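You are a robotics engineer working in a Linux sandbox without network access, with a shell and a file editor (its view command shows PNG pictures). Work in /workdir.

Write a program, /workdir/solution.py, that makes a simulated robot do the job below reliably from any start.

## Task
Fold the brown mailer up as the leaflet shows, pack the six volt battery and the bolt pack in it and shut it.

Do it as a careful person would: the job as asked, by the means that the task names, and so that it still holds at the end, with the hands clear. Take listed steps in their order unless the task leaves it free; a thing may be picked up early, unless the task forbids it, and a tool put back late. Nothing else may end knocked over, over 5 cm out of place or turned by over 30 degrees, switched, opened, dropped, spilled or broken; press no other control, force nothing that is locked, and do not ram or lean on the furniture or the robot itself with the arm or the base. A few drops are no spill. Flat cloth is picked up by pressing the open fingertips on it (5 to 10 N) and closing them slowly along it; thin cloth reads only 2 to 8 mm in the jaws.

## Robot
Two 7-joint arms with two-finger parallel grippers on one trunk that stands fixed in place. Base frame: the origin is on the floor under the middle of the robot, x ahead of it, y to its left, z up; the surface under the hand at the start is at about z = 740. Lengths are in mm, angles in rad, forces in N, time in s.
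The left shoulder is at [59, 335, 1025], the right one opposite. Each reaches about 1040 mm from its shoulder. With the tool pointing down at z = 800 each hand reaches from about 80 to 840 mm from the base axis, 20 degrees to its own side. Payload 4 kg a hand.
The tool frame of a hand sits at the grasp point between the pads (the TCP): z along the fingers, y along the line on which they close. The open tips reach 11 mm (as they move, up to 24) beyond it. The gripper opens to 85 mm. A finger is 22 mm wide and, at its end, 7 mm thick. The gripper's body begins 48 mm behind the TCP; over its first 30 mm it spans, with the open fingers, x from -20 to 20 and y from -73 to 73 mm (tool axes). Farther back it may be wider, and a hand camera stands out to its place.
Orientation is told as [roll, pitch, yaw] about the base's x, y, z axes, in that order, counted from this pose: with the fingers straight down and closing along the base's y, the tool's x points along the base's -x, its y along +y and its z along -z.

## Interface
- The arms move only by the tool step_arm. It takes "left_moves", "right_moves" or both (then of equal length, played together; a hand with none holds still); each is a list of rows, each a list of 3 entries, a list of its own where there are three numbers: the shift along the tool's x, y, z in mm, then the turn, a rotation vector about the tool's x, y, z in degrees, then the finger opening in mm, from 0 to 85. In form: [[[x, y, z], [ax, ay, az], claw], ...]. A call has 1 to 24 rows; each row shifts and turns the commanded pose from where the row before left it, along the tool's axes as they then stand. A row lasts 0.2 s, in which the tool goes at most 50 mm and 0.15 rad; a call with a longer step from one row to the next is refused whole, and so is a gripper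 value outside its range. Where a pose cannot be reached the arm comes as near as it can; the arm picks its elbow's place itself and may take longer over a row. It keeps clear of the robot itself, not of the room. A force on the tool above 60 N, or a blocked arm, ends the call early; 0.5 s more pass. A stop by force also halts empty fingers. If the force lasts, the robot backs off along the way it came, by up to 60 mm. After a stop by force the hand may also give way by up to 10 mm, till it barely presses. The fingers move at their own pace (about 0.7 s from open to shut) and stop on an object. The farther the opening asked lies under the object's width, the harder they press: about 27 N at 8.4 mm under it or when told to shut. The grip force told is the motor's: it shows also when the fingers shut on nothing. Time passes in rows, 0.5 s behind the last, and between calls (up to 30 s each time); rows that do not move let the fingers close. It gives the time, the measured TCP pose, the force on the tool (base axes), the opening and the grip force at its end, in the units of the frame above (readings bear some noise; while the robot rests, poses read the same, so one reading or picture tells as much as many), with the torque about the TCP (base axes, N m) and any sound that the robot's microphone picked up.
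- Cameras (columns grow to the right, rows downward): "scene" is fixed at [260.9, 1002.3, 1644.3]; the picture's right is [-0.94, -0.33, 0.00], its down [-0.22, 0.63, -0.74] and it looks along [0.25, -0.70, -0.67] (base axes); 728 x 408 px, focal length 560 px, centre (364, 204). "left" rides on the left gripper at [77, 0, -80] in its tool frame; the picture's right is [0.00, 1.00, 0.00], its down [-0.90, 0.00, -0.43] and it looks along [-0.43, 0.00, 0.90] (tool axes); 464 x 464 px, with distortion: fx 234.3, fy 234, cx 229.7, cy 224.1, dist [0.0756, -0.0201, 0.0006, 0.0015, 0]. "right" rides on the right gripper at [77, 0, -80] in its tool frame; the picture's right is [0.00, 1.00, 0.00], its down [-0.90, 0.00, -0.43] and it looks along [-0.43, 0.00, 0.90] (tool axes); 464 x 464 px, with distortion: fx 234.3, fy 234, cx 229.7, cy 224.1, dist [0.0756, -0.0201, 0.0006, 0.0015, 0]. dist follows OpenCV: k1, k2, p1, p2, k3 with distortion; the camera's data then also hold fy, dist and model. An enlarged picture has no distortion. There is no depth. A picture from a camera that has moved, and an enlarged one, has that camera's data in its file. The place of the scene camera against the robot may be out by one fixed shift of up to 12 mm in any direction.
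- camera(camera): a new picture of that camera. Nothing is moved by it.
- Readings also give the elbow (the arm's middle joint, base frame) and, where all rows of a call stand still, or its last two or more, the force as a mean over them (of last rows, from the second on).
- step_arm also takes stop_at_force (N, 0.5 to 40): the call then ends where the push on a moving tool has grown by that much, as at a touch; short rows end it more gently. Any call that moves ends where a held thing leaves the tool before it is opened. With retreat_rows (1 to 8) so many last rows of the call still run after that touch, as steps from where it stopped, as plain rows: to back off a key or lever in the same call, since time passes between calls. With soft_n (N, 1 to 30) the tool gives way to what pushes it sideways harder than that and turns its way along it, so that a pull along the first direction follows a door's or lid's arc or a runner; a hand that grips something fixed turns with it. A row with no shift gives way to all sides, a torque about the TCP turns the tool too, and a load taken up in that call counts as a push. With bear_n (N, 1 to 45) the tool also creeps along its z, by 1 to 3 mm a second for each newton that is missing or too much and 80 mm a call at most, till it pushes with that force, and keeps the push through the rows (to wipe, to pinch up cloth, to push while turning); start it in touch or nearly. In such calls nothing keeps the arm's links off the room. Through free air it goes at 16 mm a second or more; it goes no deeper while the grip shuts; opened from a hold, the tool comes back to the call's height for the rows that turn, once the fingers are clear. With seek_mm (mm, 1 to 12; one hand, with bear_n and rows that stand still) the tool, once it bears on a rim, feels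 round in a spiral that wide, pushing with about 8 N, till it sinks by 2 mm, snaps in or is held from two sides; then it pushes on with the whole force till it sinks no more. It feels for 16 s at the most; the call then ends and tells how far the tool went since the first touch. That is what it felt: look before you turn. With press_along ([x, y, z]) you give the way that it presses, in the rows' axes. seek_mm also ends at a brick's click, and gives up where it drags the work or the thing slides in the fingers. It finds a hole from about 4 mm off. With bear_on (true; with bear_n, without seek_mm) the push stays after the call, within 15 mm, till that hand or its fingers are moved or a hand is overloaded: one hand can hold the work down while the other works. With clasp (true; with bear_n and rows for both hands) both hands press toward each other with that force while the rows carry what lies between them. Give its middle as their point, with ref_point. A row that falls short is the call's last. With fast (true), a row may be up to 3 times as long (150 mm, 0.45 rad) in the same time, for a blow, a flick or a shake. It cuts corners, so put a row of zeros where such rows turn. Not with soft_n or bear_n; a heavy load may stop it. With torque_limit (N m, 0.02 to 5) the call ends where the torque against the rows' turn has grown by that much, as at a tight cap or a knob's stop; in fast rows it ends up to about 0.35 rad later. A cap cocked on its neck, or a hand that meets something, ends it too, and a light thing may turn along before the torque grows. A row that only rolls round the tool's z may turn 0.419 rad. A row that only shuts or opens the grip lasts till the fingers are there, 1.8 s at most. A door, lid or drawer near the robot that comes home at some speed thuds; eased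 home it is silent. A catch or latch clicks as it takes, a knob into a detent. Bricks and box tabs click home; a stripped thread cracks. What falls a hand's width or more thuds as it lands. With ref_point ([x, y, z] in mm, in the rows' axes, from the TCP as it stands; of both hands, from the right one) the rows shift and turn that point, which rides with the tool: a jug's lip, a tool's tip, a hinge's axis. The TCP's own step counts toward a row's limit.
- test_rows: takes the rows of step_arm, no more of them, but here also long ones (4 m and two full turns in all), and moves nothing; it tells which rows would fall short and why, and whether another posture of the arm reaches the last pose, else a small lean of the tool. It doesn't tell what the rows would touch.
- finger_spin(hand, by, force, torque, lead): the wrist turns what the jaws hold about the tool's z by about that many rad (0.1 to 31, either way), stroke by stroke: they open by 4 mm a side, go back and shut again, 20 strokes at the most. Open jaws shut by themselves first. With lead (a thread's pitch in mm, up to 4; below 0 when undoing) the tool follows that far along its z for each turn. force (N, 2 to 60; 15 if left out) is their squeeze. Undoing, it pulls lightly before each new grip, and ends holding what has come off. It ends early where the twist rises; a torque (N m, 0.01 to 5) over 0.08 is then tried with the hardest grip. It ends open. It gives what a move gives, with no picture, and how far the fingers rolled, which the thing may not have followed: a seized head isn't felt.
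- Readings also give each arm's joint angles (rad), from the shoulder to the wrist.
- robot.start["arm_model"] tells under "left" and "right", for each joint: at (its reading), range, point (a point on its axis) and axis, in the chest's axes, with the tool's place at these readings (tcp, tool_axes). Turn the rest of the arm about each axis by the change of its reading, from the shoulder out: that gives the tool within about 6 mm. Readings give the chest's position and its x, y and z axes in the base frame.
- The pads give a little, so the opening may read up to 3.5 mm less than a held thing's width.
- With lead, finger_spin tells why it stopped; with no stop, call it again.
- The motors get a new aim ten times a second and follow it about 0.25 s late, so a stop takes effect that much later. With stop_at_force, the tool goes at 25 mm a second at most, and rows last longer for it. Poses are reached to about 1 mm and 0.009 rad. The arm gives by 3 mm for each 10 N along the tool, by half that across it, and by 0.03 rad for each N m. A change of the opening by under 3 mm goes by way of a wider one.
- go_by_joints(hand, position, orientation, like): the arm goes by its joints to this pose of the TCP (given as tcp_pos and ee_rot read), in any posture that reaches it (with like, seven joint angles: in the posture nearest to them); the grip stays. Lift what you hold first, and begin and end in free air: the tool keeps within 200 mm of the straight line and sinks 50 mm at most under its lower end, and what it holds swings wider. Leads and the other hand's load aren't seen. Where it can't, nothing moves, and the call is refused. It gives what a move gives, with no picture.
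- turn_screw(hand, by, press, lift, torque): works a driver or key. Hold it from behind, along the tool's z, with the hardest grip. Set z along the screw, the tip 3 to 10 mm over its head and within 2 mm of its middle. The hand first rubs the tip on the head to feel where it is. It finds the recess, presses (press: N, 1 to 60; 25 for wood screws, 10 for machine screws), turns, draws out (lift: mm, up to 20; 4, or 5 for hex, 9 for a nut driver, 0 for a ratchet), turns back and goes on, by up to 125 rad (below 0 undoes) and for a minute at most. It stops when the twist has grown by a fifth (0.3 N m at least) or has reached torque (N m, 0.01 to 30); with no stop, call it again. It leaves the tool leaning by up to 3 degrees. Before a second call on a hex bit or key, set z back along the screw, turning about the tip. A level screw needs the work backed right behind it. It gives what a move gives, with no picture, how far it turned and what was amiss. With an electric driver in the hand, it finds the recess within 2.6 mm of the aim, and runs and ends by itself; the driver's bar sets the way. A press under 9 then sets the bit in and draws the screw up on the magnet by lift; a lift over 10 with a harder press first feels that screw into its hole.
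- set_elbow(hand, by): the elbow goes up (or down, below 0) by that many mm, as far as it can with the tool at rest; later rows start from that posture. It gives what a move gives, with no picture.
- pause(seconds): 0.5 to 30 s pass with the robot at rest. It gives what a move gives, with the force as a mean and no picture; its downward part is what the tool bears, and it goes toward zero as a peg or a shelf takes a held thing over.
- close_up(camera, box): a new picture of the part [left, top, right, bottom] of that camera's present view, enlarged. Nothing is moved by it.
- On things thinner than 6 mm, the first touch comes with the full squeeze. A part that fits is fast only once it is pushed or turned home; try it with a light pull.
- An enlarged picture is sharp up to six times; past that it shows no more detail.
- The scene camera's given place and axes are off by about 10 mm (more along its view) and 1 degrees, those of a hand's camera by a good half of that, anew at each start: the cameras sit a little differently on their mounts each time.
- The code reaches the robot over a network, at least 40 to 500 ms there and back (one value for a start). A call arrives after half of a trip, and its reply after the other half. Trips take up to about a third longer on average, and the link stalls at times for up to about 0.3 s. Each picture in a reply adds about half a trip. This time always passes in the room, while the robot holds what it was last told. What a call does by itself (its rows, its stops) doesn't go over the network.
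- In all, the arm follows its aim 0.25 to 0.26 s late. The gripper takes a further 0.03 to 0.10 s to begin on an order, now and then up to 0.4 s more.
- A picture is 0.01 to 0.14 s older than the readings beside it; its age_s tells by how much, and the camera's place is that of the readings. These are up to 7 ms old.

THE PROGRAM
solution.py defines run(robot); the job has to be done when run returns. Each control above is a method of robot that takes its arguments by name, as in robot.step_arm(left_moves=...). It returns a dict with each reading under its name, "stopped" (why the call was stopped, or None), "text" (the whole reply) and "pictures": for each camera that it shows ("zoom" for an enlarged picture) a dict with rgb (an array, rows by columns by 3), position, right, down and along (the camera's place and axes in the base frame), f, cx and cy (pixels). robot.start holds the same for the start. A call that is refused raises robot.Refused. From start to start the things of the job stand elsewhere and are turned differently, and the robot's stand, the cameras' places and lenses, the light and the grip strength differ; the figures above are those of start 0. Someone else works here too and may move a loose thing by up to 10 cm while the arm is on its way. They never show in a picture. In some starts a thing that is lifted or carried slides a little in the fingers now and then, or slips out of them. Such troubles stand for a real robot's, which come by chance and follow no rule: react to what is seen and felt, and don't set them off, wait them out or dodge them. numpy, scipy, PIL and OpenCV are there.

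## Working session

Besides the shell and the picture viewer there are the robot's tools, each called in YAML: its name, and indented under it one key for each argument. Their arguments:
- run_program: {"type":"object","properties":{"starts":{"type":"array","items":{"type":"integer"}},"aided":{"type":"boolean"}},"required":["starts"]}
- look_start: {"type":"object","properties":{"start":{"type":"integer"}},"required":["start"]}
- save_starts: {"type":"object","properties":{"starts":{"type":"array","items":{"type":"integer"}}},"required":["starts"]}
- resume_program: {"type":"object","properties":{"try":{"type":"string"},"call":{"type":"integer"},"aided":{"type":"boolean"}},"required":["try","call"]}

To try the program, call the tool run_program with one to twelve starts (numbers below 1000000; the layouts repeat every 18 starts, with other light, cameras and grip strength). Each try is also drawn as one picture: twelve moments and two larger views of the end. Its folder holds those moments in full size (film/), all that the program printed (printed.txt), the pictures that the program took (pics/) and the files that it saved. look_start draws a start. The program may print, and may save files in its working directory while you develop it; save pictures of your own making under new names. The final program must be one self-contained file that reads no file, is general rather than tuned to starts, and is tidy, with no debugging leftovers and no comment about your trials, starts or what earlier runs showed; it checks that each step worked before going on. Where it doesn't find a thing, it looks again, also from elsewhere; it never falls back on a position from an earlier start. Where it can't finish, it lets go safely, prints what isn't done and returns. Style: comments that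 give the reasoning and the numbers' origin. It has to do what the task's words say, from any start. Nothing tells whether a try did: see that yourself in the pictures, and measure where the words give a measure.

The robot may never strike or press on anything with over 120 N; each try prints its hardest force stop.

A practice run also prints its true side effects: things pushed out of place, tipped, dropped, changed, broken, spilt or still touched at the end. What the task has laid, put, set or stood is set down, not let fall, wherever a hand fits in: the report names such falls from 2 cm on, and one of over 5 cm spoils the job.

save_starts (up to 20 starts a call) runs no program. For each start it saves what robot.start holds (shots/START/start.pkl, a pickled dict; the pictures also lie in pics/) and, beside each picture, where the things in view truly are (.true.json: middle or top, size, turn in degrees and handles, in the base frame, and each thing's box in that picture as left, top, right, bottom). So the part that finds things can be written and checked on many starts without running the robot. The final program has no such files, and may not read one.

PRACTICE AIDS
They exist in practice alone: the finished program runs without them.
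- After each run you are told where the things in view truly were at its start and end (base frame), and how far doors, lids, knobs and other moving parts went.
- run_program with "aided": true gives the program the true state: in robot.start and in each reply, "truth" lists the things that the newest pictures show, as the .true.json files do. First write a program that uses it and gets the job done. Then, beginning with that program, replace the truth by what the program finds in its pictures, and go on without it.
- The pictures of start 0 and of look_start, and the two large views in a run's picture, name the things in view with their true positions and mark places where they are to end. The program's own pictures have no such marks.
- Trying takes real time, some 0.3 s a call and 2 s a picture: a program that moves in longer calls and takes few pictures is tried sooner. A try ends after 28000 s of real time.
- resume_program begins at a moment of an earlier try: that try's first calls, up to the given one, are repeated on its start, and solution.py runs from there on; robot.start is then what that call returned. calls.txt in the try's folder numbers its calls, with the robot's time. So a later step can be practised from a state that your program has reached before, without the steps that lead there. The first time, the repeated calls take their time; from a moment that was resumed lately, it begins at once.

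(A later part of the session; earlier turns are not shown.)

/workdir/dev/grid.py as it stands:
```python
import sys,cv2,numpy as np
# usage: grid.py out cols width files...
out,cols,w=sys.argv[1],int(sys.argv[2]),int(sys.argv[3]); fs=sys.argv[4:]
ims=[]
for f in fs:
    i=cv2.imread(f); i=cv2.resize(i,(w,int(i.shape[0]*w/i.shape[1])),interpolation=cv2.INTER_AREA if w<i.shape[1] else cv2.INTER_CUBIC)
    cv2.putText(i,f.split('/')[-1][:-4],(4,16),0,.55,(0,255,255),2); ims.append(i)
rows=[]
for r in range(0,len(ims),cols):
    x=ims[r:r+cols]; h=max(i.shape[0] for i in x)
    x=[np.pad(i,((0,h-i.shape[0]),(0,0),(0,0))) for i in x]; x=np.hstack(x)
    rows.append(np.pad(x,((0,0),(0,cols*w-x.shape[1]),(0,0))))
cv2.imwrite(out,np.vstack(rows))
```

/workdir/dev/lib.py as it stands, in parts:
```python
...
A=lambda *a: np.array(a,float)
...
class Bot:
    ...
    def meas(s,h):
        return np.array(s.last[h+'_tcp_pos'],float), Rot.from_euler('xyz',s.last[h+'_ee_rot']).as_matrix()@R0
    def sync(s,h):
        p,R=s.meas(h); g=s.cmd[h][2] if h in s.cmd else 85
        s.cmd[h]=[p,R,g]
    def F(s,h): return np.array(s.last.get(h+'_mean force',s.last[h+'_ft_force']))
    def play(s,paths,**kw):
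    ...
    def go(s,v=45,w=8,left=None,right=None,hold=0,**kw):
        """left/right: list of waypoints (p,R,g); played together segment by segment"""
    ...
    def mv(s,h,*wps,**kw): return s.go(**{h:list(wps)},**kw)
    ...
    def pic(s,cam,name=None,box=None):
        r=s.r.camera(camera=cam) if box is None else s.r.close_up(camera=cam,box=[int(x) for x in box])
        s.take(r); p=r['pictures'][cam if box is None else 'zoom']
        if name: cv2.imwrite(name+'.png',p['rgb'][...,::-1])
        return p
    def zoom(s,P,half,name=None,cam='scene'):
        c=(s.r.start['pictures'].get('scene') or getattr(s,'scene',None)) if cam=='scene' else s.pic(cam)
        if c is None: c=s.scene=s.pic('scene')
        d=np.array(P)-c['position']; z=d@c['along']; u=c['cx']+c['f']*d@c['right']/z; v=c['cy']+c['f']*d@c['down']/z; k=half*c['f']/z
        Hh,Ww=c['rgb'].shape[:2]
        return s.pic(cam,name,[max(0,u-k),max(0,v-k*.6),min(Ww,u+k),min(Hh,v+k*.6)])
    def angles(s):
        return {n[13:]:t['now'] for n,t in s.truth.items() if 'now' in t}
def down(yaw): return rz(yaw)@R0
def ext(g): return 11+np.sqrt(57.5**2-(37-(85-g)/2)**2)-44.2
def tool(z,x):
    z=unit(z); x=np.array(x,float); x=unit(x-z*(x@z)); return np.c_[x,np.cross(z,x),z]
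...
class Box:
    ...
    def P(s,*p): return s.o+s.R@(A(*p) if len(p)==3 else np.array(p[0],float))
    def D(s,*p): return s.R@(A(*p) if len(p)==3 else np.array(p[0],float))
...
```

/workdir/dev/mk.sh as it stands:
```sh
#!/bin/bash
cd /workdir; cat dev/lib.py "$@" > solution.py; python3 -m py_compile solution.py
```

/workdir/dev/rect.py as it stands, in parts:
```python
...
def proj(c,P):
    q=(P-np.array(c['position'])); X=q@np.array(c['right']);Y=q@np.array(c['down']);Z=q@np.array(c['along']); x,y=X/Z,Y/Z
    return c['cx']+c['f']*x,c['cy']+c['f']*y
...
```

View /workdir/tmp/a.png

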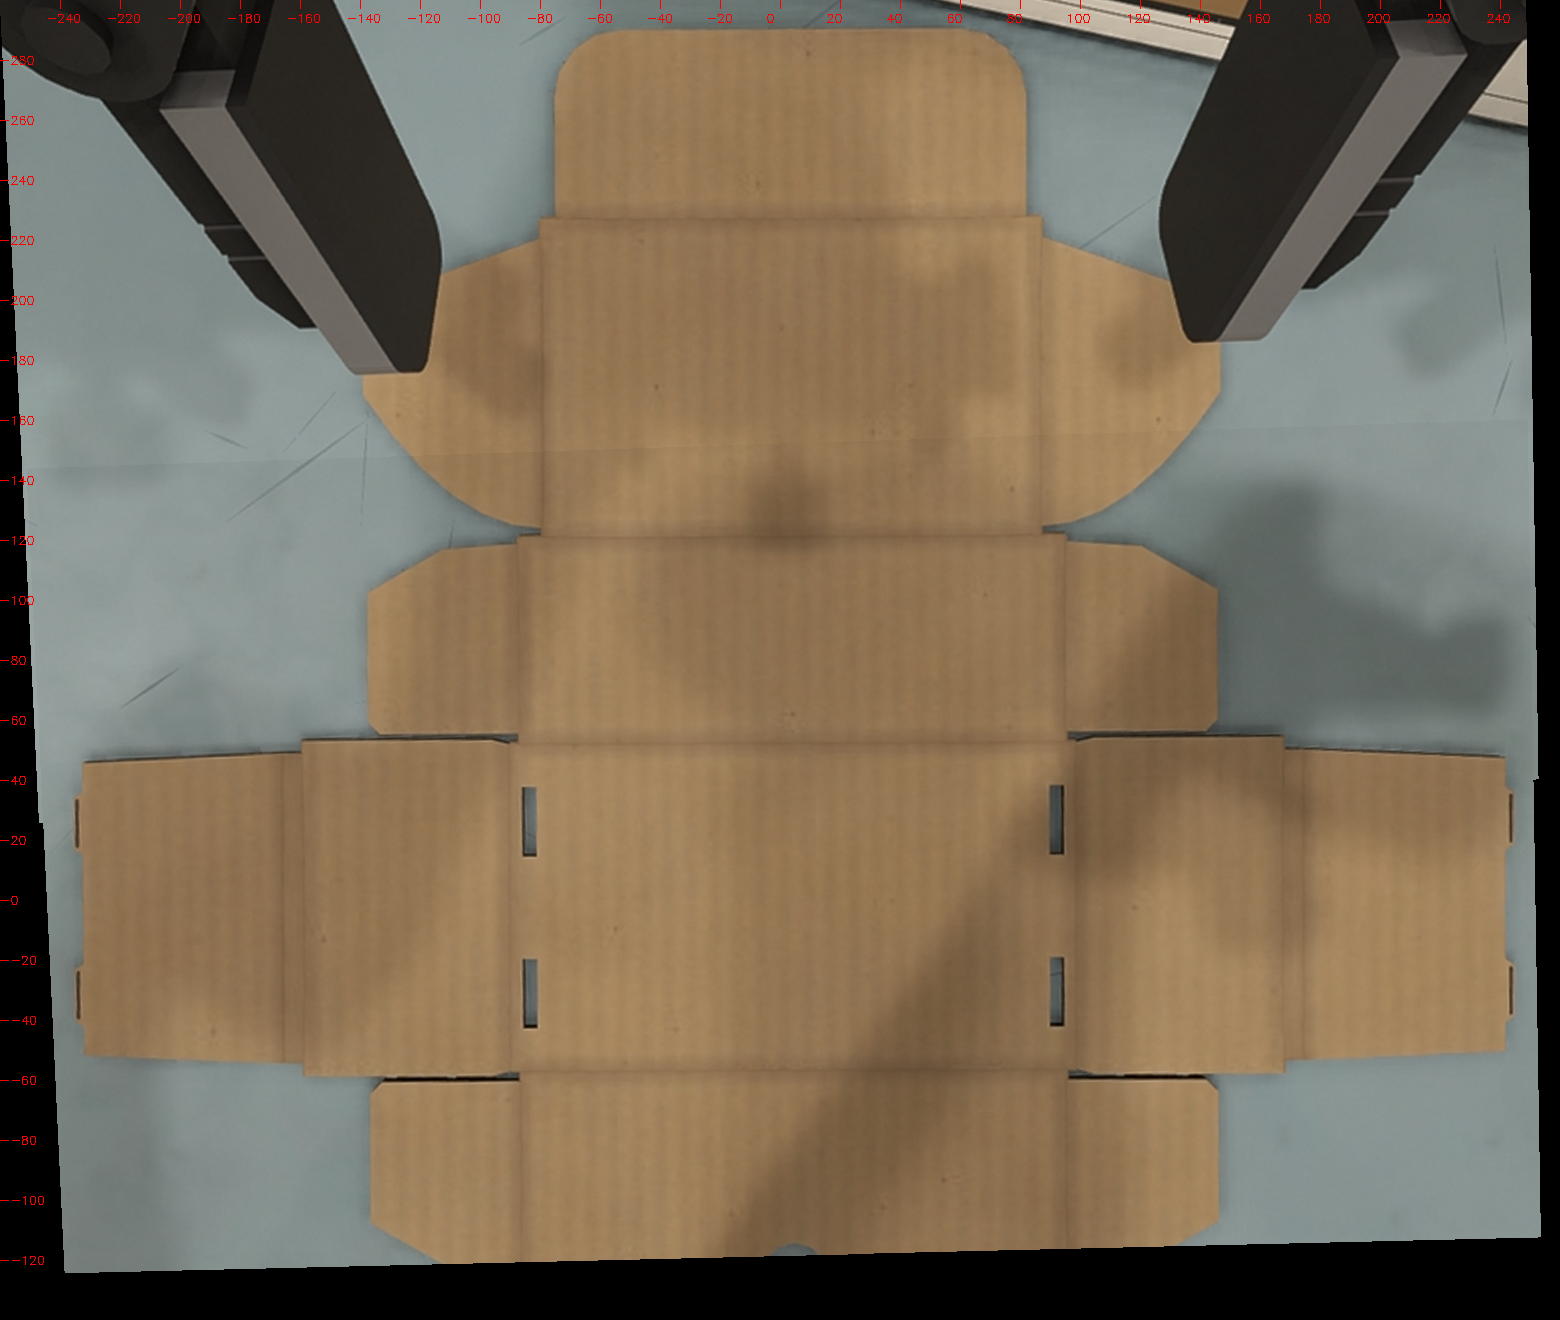

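View /workdir/runs/012_start14/film.png

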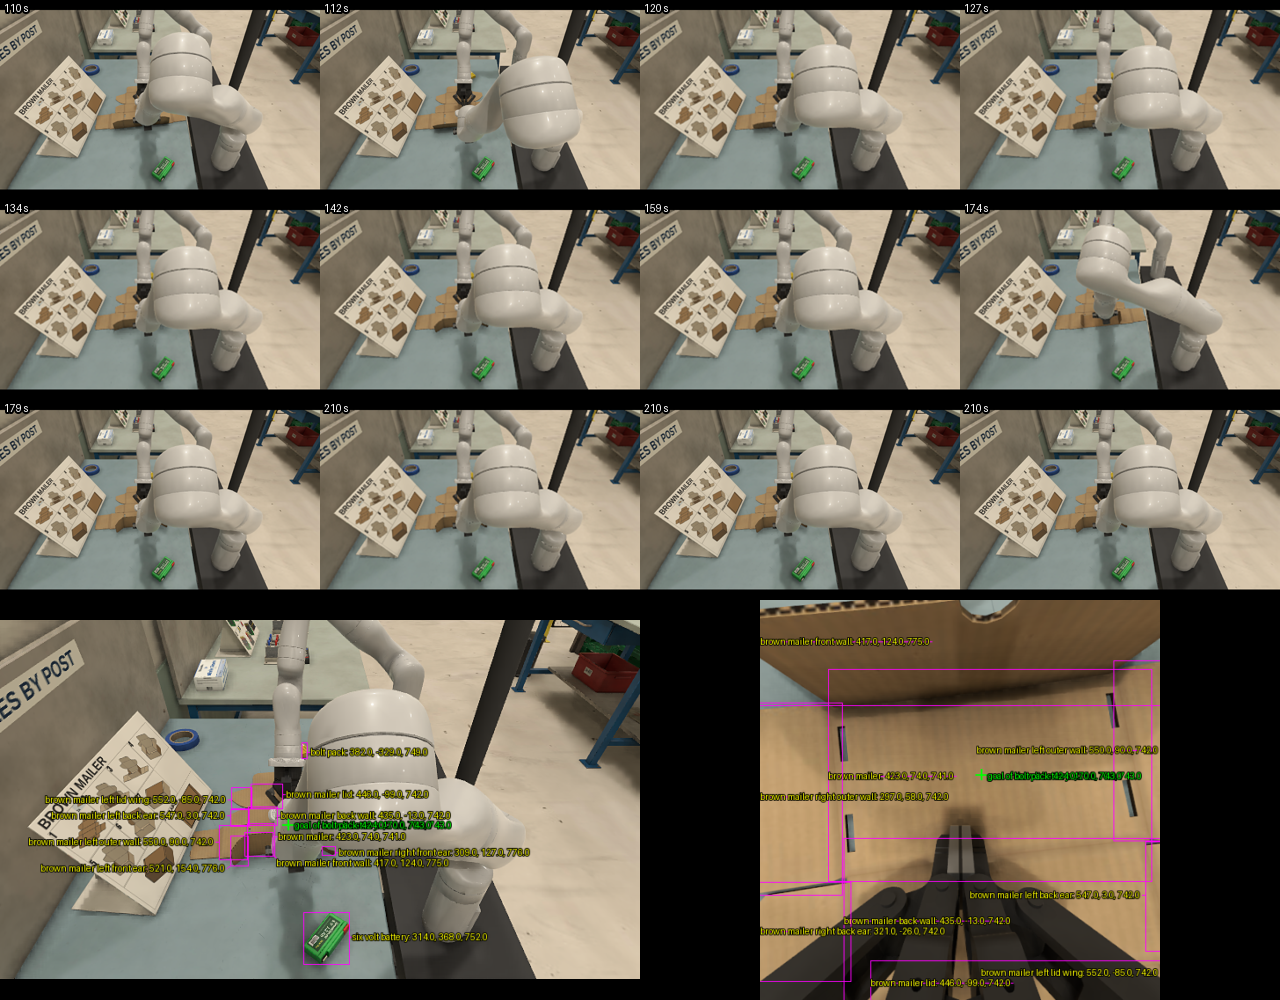

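```bash
cd /workdir; cat >> dev/lib.py <<'EOF'
Z=A(0,0,1)
def lean_to(u,lean,cam=1):
    """finger pointing down and along u, camera on top (cam=1) or below (-1)"""
    t=np.radians(lean); return tool(u*np.sin(t)-Z*np.cos(t),u*cam*np.cos(t)+Z*cam*np.sin(t))
def at_tip(P,R,loc=(0,0,24)): return P-R@A(*loc),R
def low_tip(P,R,g=0):
    """pose whose lowest pad corner is at height of P, tip centre above P"""
    c=[R@A(x,y,0) for x in(-11,11) for y in(-7.5-g/2,7.5+g/2)]
    return P-R[:,2]*ext(g)-Z*min(k[2] for k in c),R
def press(b,h,P,R,N=20,g=0):
    b.mv(h,low_tip(P+Z*25,R,g)+(g,),low_tip(P+Z*2,R,g))
    b.mv(h,(None,),hold=7,bear_n=N,bear_on=True,press_along=(R.T@-Z).tolist()); b.sync(h)
def crack(b,h,edge,u,L,N=10,top=52,step=5):
    R=lean_to(u,0)
    b.mv(h,at_tip(edge-u*5+Z*30,R,(11,0,24)),at_tip(edge-u*5+Z*3,R,(11,0,24)))
    b.mv(h,(b.cmd[h][0]-Z*8,),v=4,stop_at_force=2)
    p=b.cmd[h][0]-Z*.6
    path=[(p,R,0),(p+u*3,R,0),(p+u*6,R,0)]+[(p+u*6,R,0)]*5
    for a in [2,5]+list(np.arange(5+step,top+.1,step)):
        t=np.radians(a); path.append((p+u*6+u*L*(1-np.cos(t))+Z*L*np.sin(t),R,0))
    b.play({h:path},bear_n=N,press_along=(R.T@u).tolist())
    print('crack',N,'F',b.F(h),'e %.1f'%((b.meas(h)[0]-b.cmd[h][0])@u),moved(b))
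    b.sync(h); p=b.cmd[h][0]; b.mv(h,(p-u*10+Z*3,),(p-u*45+Z*3,)); print('   rest',moved(b),Box(b))
def moved(b): return {k:v for k,v in b.angles().items() if abs(v)>1.5}
def on_panel(hinge,u,a,r,R):
    """pose with the pad's nearest corner on the outer face of a panel hinged at hinge, raised by a toward u"""
    t=np.radians(a); d=-u*np.cos(t)+Z*np.sin(t); n=u*np.sin(t)+Z*np.cos(t)
    c=hinge+d*r-n*1.5; cs=[R@A(x,y,0) for x in(-11,11) for y in(-7.5,7.5)]
    k=max(cs,key=lambda k:k@n); k=k-np.cross(u,Z)*(k@np.cross(u,Z))
    if R[:,2]@n>.95: k=n*(k@n)+d*max(k@d for k in cs)
    return c-k-R[:,2]*24,R
EOF
cat > dev/e4.py <<'EOF'
def run(robot):
    b=Bot(robot); M=Box(b); print(M)
    def look():
        for c in ('scene',): b.pic(c)
    if abs(M.yaw)>150:
        u=M.D(0,1,0); Rr=lean_to(-u,30)
        b.go(left=[(A(400,250,950),down(90),0),(A(400,250,900),lean_to(u,0),0)],right=[(A(450,-200,950),Rr,0)])
        press(b,'right',M.P(0,30,3),Rr,30)
        for N in (10,10,13,13):
            crack(b,'left',Box(b).P(20,-122,0),u,68,N)
            if b.angles()['front wall']>15: break
        M=Box(b); hg=M.P(20,-54,1.5); R=lean_to(u,35)
        b.mv('left',on_panel(hg,u,16,85,R),*[on_panel(hg,u,a,57,R) for a in range(16,111,8)])
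        for a in range(115,151,5):
            b.mv('left',on_panel(hg,u,a,57,R),hold=3); t=np.radians(a); print(a,'T %.1f'%(-b.F('left')@(u*np.sin(t)+Z*np.cos(t))),b.F('left'),moved(b))
            if a==135: b.zoom(M.P(90,-50,10),60,'c135')
        b.zoom(M.P(90,-50,10),60,'c150')
        b.mv('left',*[on_panel(hg,u,a,57,R) for a in range(140,50,-8)]); print(moved(b))
        # back chain
        b.mv('left',(b.cmd['left'][0]+Z*120,)); b.mv('right',(b.cmd['right'][0]+Z*100,))
        b.mv('right',(M.P(0,295,120),lean_to(-u,0)))
        R=lean_to(u,25); b.mv('left',at_tip(M.P(0,50,120),R)); press(b,'left',M.P(0,50,3),R,25); look()
        for N in (10,10,13):
            crack(b,'right',Box(b).P(0,288,0),-u,61,N)
            if b.angles()['tuck flap']>15: break
        b.zoom(M.P(0,200,10),150,'tuck')
    else:
        u=M.D(1,0,0); Rr=lean_to(-u,30)
        b.go(left=[(A(400,250,950),down(90),0),(A(400,250,900),lean_to(u,0),0)],right=[(A(450,-200,950),Rr,0)])
        press(b,'right',M.P(-50,0,3),Rr,25); look()
        for N in (8,8,11,11):
            crack(b,'left',Box(b).P(-234.3,0,0),u,70,N)
            if b.angles()['left inner wall']+b.angles()['left wall top']>15: break
        b.zoom(M.P(-180,0,10),100,'side')
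        # pictures of the right hand from the left one
        b.go(left=[(A(420,200,950),)],right=[(A(450,-100,900),down(-90))])
        b.go(left=[(A(450,130,930),lean_to(A(0,-1,0),115))],right=[(None,down(0))]); b.pic('left','hand0')
        b.mv('right',(None,down(-90))); b.pic('left','hand1')
EOF
dev/mk.sh dev/e4.py
```

```text
(no output)
```

run_program:
  starts: [14,6]
  aided: true

```text
start 14: the program ran to its end; ended at 76 s after 43 calls; force stops 0; side effects: post box is still touched; picture: runs/013_start14/film.png
truly, at the start (base frame, mm): brown mailer middle [422.0, 74.0, 741.0], turned -173.0 degrees; six volt battery middle [314.0, 368.0, 752.0], turned 53.0 degrees; brown mailer inside top [422.0, 70.0, 743.0], turned -173.0 degrees; bolt pack middle [382.0, -329.0, 749.0], turned -57.0 degrees; brown mailer left lid wing middle [549.0, -86.0, 741.0], turned to 0.0 degrees (shut 90.0, open 0.0); brown mailer left front ear middle [525.0, 174.0, 741.0], turned to -0.0 degrees (shut 90.0, open 0.0); brown mailer lid middle [443.0, -99.0, 741.0], turned to -0.0 degrees (shut 90.0, open 0.0); brown mailer tuck flap middle [452.0, -181.0, 741.0], turned to -0.0 degrees (shut 90.0, open 0.0); brown mailer front wall middle [411.0, 161.0, 741.0], turned to 0.0 degrees (shut 90.0, open 0.0); brown mailer left back ear middle [545.0, 2.0, 741.0], turned to 0.0 degrees (shut 90.0, open 0.0); brown mailer back wall middle [432.0, -13.0, 741.0], turned to -0.0 degrees (shut 90.0, open 0.0); brown mailer left outer wall middle [548.0, 89.0, 741.0], turned to -0.0 degrees (shut 90.0, open 0.0); brown mailer left wall top middle [585.0, 94.0, 741.0], turned to 0.0 degrees (shut 90.0, open 0.0); brown mailer right lid wing middle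 [336.0, -112.0, 741.0], turned to 0.0 degrees (shut 90.0, open 0.0); brown mailer left inner wall middle [622.0, 98.0, 741.0], turned to 0.0 degrees (shut 90.0, open 0.0); brown mailer right front ear middle [298.0, 147.0, 741.0], turned to -0.0 degrees (shut 90.0, open 0.0)
truly, at the end (base frame, mm): brown mailer middle [423.0, 75.0, 741.0], turned -173.0 degrees; six volt battery middle [314.0, 368.0, 752.0], turned 53.0 degrees; brown mailer inside top [423.0, 71.0, 743.0], turned -173.0 degrees; bolt pack middle [382.0, -329.0, 749.0], turned -57.0 degrees; brown mailer back wall middle [434.0, -12.0, 742.0], turned to 0.1 degrees (shut 90.0, open 0.0); brown mailer tuck flap middle [454.0, -180.0, 743.0], turned to 0.8 degrees (shut 90.0, open 0.0); brown mailer front wall middle [416.0, 133.0, 775.0], turned to 83.1 degrees (shut 90.0, open 0.0); brown mailer right back ear middle [320.0, -25.0, 742.0], turned to 0.0 degrees (shut 90.0, open 0.0); brown mailer left back ear middle [546.0, 3.0, 742.0], turned to 0.0 degrees (shut 90.0, open 0.0); brown mailer lid middle [444.0, -98.0, 742.0], turned to 0.3 degrees (shut 90.0, open 0.0); brown mailer right outer wall middle [296.0, 60.0, 742.0], turned to 0.0 degrees (shut 90.0, open 0.0); brown mailer left outer wall middle [550.0, 90.0, 742.0], turned to 0.0 degrees (shut 90.0, open 0.0); brown mailer right front ear middle [303.0, 122.0, 774.0], turned to -7.2 degrees (shut 90.0, open 0.0); brown mailer left front ear middle [529.0, 149.0, 774.0], turned to -7.2 degrees (shut 90.0, open 0.0); brown mailer right lid wing middle [338.0, -111.0, 742.0], turned to 0.1 degrees (shut 90.0, open 0.0); brown mailer right wall top middle [259.0, 55.0, 742.0], turned to -0.0 degrees (shut 90.0, open 0.0)
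truly, parts that move: brown mailer left lid wing turns from 90 (shut) to 0 (open) degrees: 0 at the start, 0 to 0 on the way, -0 at the end; brown mailer left front ear turns from 90 (shut) to 0 (open) degrees: -0 at the start, -22.4 to -0 on the way, -7.2 at the end; brown mailer lid turns from 90 (shut) to 0 (open) degrees: -0 at the start, -0.1 to 11.2 on the way, 0.3 at the end; brown mailer tuck flap turns from 90 (shut) to 0 (open) degrees: -0 at the start, -0.1 to 14.4 on the way, 0.8 at the end; brown mailer front wall turns from 90 (shut) to 0 (open) degrees: 0 at the start, 0 to 144.9 on the way, 83.1 at the end; brown mailer left back ear turns from 90 (shut) to 0 (open) degrees: 0 at the start, 0 to 0 on the way, 0 at the end; brown mailer back wall turns from 90 (shut) to 0 (open) degrees: -0 at the start, -0 to 1.2 on the way, 0.1 at the end; brown mailer left outer wall turns from 90 (shut) to 0 (open) degrees: -0 at the start, -0 to -0 on the way, 0 at the end
M(421.7,74.2,-173.2)
STOP stopped in row 2 (left hand): the force on the tool changed by as much as was asked; the c
crack 10 F [0.1 0.5 0.2] e 10.3 {'front wall': 5.2}
   rest {'front wall': 5.2} M(421.8,74.4,-173.1)
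STOP stopped in row 2 (left hand): the force on the tool changed by as much as was asked; the c
crack 10 F [ 1.1  3.1 -0.3] e 2.5 {'front wall': 52.5}
   rest {'front wall': 22.1} M(422.1,74.3,-173.1)
115 T 2.5 [ 0.   2.9 -0.2] {'front wall': 116.3}
120 T 2.4 [0.9 1.9 1.9] {'front wall': 121.1}
125 T 2.7 [-0.3  2.7  1. ] {'front wall': 126.2}
130 T 1.9 [-0.7  2.1  0.3] {'front wall': 130.6}
135 T 3.2 [0.9 3.4 1.3] {'front wall': 134.7}
140 T 6.1 [-0.2  4.   4.7] {'left front ear': -6.8, 'front wall': 138.4, 'right front ear': -6.8}
145 T 8.3 [-0.2  2.6  8.3] {'left front ear': -14.9, 'front wall': 142.3, 'right front ear': -14.9}
150 T 11.4 [-1.4  4.5 10.6] {'left front ear': -22.2, 'front wall': 144.9, 'right front ear': -22.2}
{'left front ear': -7.2, 'front wall': 83.2, 'right front ear': -7.2}
STOP stopped in row 2 (right hand): the force on the tool changed by as much as was asked; the 
crack 10 F [  1.4 -15.1   3.2] e -15.1 {'left front ear': -7.2, 'lid': 10.5, 'tuck flap': 9.6, 'front wall': 83.2, 'right front ear': -7.2}
   rest {'left front ear': -7.2, 'front wall': 83.2, 'right front ear': -7.2} M(422.6,74.5,-173.1)
STOP stopped in row 2 (right hand): the force on the tool changed by as much as was asked; the 
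crack 10 F [-1.4  0.  -0.2] e 67.1 {'left front ear': -7.2, 'front wall': 83.1, 'right front ear': -7.2}
   rest {'left front ear': -7.2, 'front wall': 83.1, 'right front ear': -7.2} M(422.6,74.5,-173.0)
STOP stopped in row 2 (right hand): the force on the tool changed by as much as was asked; the 
crack 13 F [  1.6 -15.6   3.4] e -13.9 {'left front ear': -7.2, 'lid': 11.2, 'tuck flap': 14.4, 'front wall': 83.1, 'right front ear': -7.2}
   rest {'left front ear': -7.2, 'front wall': 83.1, 'right front ear': -7.2} M(422.8,75.0,-173.0)

start 6: the program ran to its end; ended at 40 s after 22 calls; force stops 0; side effects: none; picture: runs/013_start6/film.png
truly, at the start (base frame, mm): brown mailer middle [406.0, 18.0, 741.0], turned -91.0 degrees; six volt battery middle [580.0, 339.0, 752.0], turned -140.0 degrees; brown mailer inside top [410.0, 18.0, 743.0], turned -91.0 degrees; bolt pack middle [452.0, -278.0, 749.0], turned -20.0 degrees; brown mailer right back ear middle [490.0, -97.0, 741.0], turned to 0.0 degrees (shut 90.0, open 0.0); brown mailer right inner wall middle [402.0, -183.0, 741.0], turned to 0.0 degrees (shut 90.0, open 0.0); brown mailer right wall top middle [403.0, -146.0, 741.0], turned to 0.0 degrees (shut 90.0, open 0.0); brown mailer right lid wing middle [578.0, -92.0, 741.0], turned to 0.0 degrees (shut 90.0, open 0.0); brown mailer right outer wall middle [403.0, -109.0, 741.0], turned to -0.0 degrees (shut 90.0, open 0.0); brown mailer left lid wing middle [582.0, 122.0, 741.0], turned to 0.0 degrees (shut 90.0, open 0.0); brown mailer left inner wall middle [410.0, 220.0, 741.0], turned to 0.0 degrees (shut 90.0, open 0.0); brown mailer left back ear middle [495.0, 131.0, 741.0], turned to 0.0 degrees (shut 90.0, open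 0.0); brown mailer left wall top middle [409.0, 183.0, 741.0], turned to 0.0 degrees (shut 90.0, open 0.0); brown mailer left outer wall middle [408.0, 146.0, 741.0], turned to -0.0 degrees (shut 90.0, open 0.0); brown mailer right front ear middle [317.0, -94.0, 741.0], turned to -0.0 degrees (shut 90.0, open 0.0); brown mailer back wall middle [494.0, 17.0, 741.0], turned to -0.0 degrees (shut 90.0, open 0.0)
truly, at the end (base frame, mm): brown mailer middle [407.0, 16.0, 741.0], turned -91.0 degrees; six volt battery middle [580.0, 339.0, 752.0], turned -140.0 degrees; brown mailer inside top [411.0, 16.0, 743.0], turned -91.0 degrees; bolt pack middle [452.0, -278.0, 749.0], turned -20.0 degrees; brown mailer right back ear middle [492.0, -100.0, 742.0], turned to 0.0 degrees (shut 90.0, open 0.0); brown mailer right outer wall middle [405.0, -112.0, 742.0], turned to 0.0 degrees (shut 90.0, open 0.0); brown mailer right wall top middle [404.0, -149.0, 742.0], turned to -0.0 degrees (shut 90.0, open 0.0); brown mailer right inner wall middle [404.0, -186.0, 742.0], turned to -0.0 degrees (shut 90.0, open 0.0); brown mailer back wall middle [495.0, 14.0, 742.0], turned to 0.0 degrees (shut 90.0, open 0.0); brown mailer left back ear middle [496.0, 128.0, 742.0], turned to 0.0 degrees (shut 90.0, open 0.0); brown mailer left outer wall middle [409.0, 143.0, 742.0], turned to 0.0 degrees (shut 90.0, open 0.0); brown mailer right lid wing middle [580.0, -94.0, 742.0], turned to 0.0 degrees (shut 90.0, open 0.0); brown mailer right front ear middle [319.0, -97.0, 742.0], turned to 0.0 degrees (shut 90.0, open 0.0); brown mailer left wall top middle [410.0, 180.0, 742.0], turned to 14.8 degrees (shut 90.0, open 0.0); brown mailer left inner wall middle [410.0, 215.0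, 753.0], turned to 2.6 degrees (shut 90.0, open 0.0); brown mailer lid middle [582.0, 13.0, 742.0], turned to -0.0 degrees (shut 90.0, open 0.0)
truly, parts that move: brown mailer right back ear turns from 90 (shut) to 0 (open) degrees: 0 at the start, 0 to 0 on the way, 0 at the end; brown mailer right inner wall turns from 90 (shut) to 0 (open) degrees: 0 at the start, 0 to 0 on the way, -0 at the end; brown mailer right wall top turns from 90 (shut) to 0 (open) degrees: 0 at the start, 0 to 0 on the way, -0 at the end; brown mailer right lid wing turns from 90 (shut) to 0 (open) degrees: 0 at the start, 0 to 0 on the way, 0 at the end; brown mailer right outer wall turns from 90 (shut) to 0 (open) degrees: -0 at the start, -0 to -0 on the way, 0 at the end; brown mailer left lid wing turns from 90 (shut) to 0 (open) degrees: 0 at the start, 0 to 0 on the way, 0 at the end; brown mailer left inner wall turns from 90 (shut) to 0 (open) degrees: 0 at the start, 0 to 15.6 on the way, 2.6 at the end; brown mailer left back ear turns from 90 (shut) to 0 (open) degrees: 0 at the start, 0 to 0 on the way, 0 at the end
M(406.0,18.4,-91.1)
STOP stopped in row 2 (left hand): the force on the tool changed by as much as was asked; the c
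crack 8 F [-0.7  3.6  1.1] e -5.1 {'left inner wall': 15.6, 'left wall top': 27.9, 'left outer wall': 1.7}
   rest {'left wall top': 7.5} M(406.0,18.6,-91.2)
STOP stopped in row 2 (left hand): the force on the tool changed by as much as was asked; the c
crack 8 F [0.6 2.1 0.5] e -1.1 {'left inner wall': 15.5, 'left wall top': 31.9, 'left outer wall': 5.7}
   rest {'left inner wall': 1.8, 'left wall top': 10.4} M(406.1,18.6,-91.2)
STOP stopped in row 2 (left hand): the force on the tool changed by as much as was asked; the c
crack 11 F [-0.3  2.4  1.2] e 8.5 {'left inner wall': 15.6, 'left wall top': 39.3, 'left outer wall': 5.5}
   rest {'left inner wall': 2.6, 'left wall top': 14.8} M(406.4,17.7,-91.0)
```

```bash
cd /workdir; ls -l --time-style=full-iso runs/013_start*/{solution.py,printed.txt} | cut -c40-; python3 dev/grid.py tmp/a.png 2 640 runs/013_start6/hand[01].png runs/013_start14/c150.png runs/013_start6/side.png
```

```text
21 16:18:55.366527160 +0000 runs/013_start14/printed.txt
21 16:16:24.750305941 +0000 runs/013_start14/solution.py
21 16:17:22.154527160 +0000 runs/013_start6/printed.txt
21 16:16:25.589451205 +0000 runs/013_start6/solution.py
```

View /workdir/tmp/a.png

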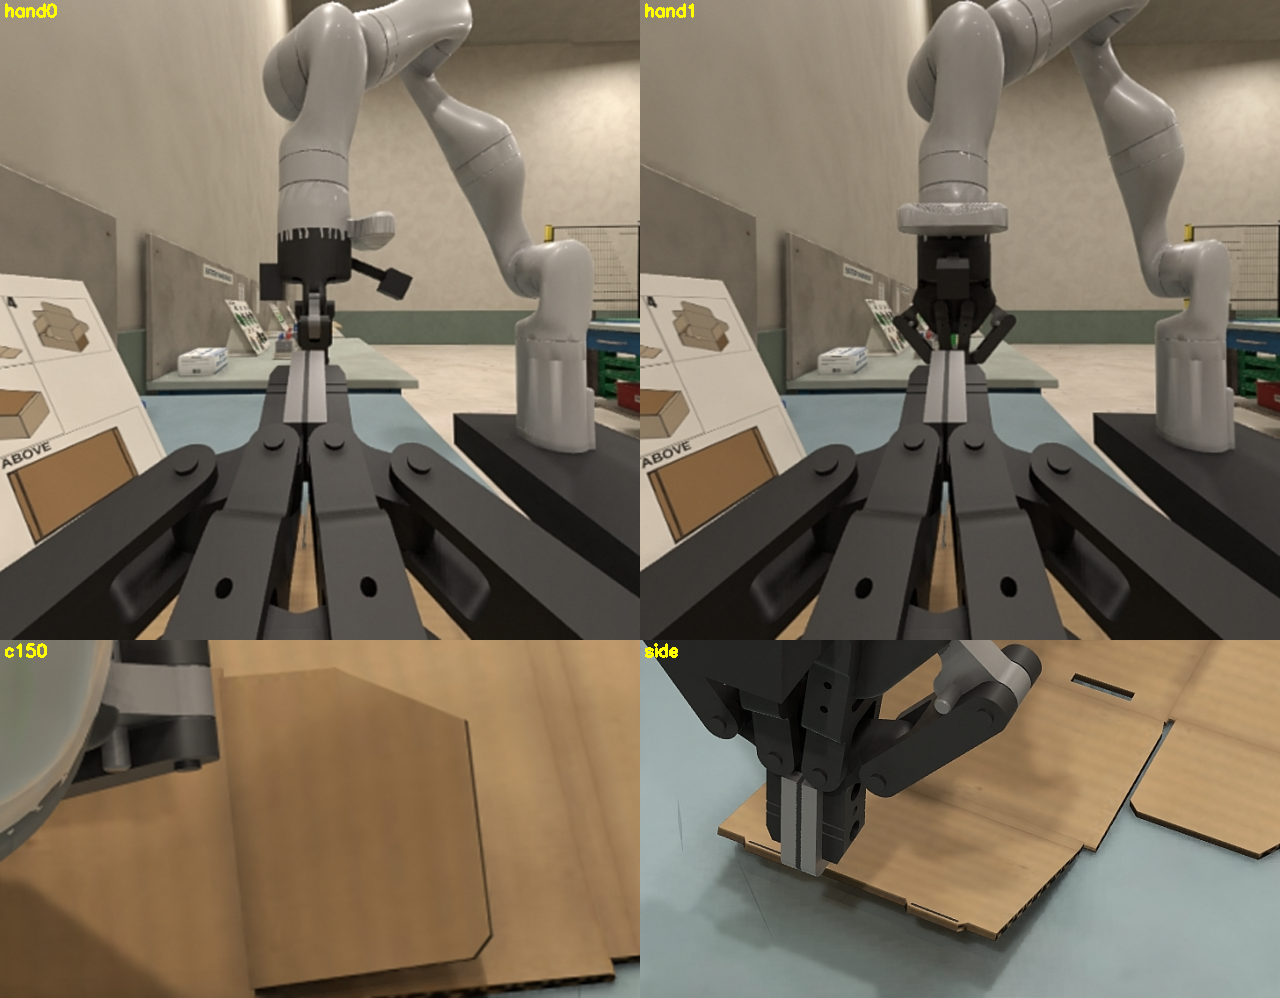

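```bash
cd /workdir; cat > dev/mos.py <<'EOF'
import cv2,json,pickle,numpy as np
def proj(c,P):
    q=(P-np.array(c['position'])); X=q@np.array(c['right']);Y=q@np.array(c['down']);Z=q@np.array(c['along']); Z=np.maximum(Z,1); x,y=X/Z,Y/Z
    r=x*x+y*y
    if 'dist' in c:
        k1,k2,p1,p2,_=c['dist']; d=1+k1*r+k2*r*r; x,y=x*d+2*p1*x*y+p2*(r+2*x*x),y*d+p1*(r+2*y*y)+2*p2*x*y
    x=np.where(r>2.3,99,x)
    return c['cx']+c['f']*x,c['cy']+c.get('fy',c['f'])*y
T=[]
for i in range(18):
    s=pickle.load(open(f'shots/{i}/start.pkl','rb'))
    Y,X=np.meshgrid(np.arange(750,-750,-4.),np.arange(1100,50,-4.));P=np.dstack([X,Y,X*0+740]);out=np.zeros(X.shape+(3,),np.uint8)
    for n in ('scene','left','right'):
        c=s['pictures'][n];u,v=proj(c,P);im=c['rgb'][...,::-1].copy()
        w=cv2.remap(im,u.astype('f4'),v.astype('f4'),cv2.INTER_LINEAR);m=(u>1)&(v>1)&(u<im.shape[1]-2)&(v<im.shape[0]-2)
        if n!='scene': m&=(w.max(2)>62)&(v<400)
        out[m]=w[m]
    for x in (300,700): cv2.line(out,(0,(1100-x)//4),(375,(1100-x)//4),(0,0,255),1)
    for y in (-400,0,400): cv2.line(out,((750-y)//4,0),((750-y)//4,270),(0,255,255),1)
    cv2.putText(out,str(i),(4,20),0,.7,(0,255,0),2);T.append(out)
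T+=[T[0]*0]*2
cv2.imwrite('tmp/a.png',np.vstack([np.hstack(T[r*4:r*4+4]) for r in range(5)]))
EOF
python3 dev/mos.py
```

```text
(no output)
```

View /workdir/tmp/a.png

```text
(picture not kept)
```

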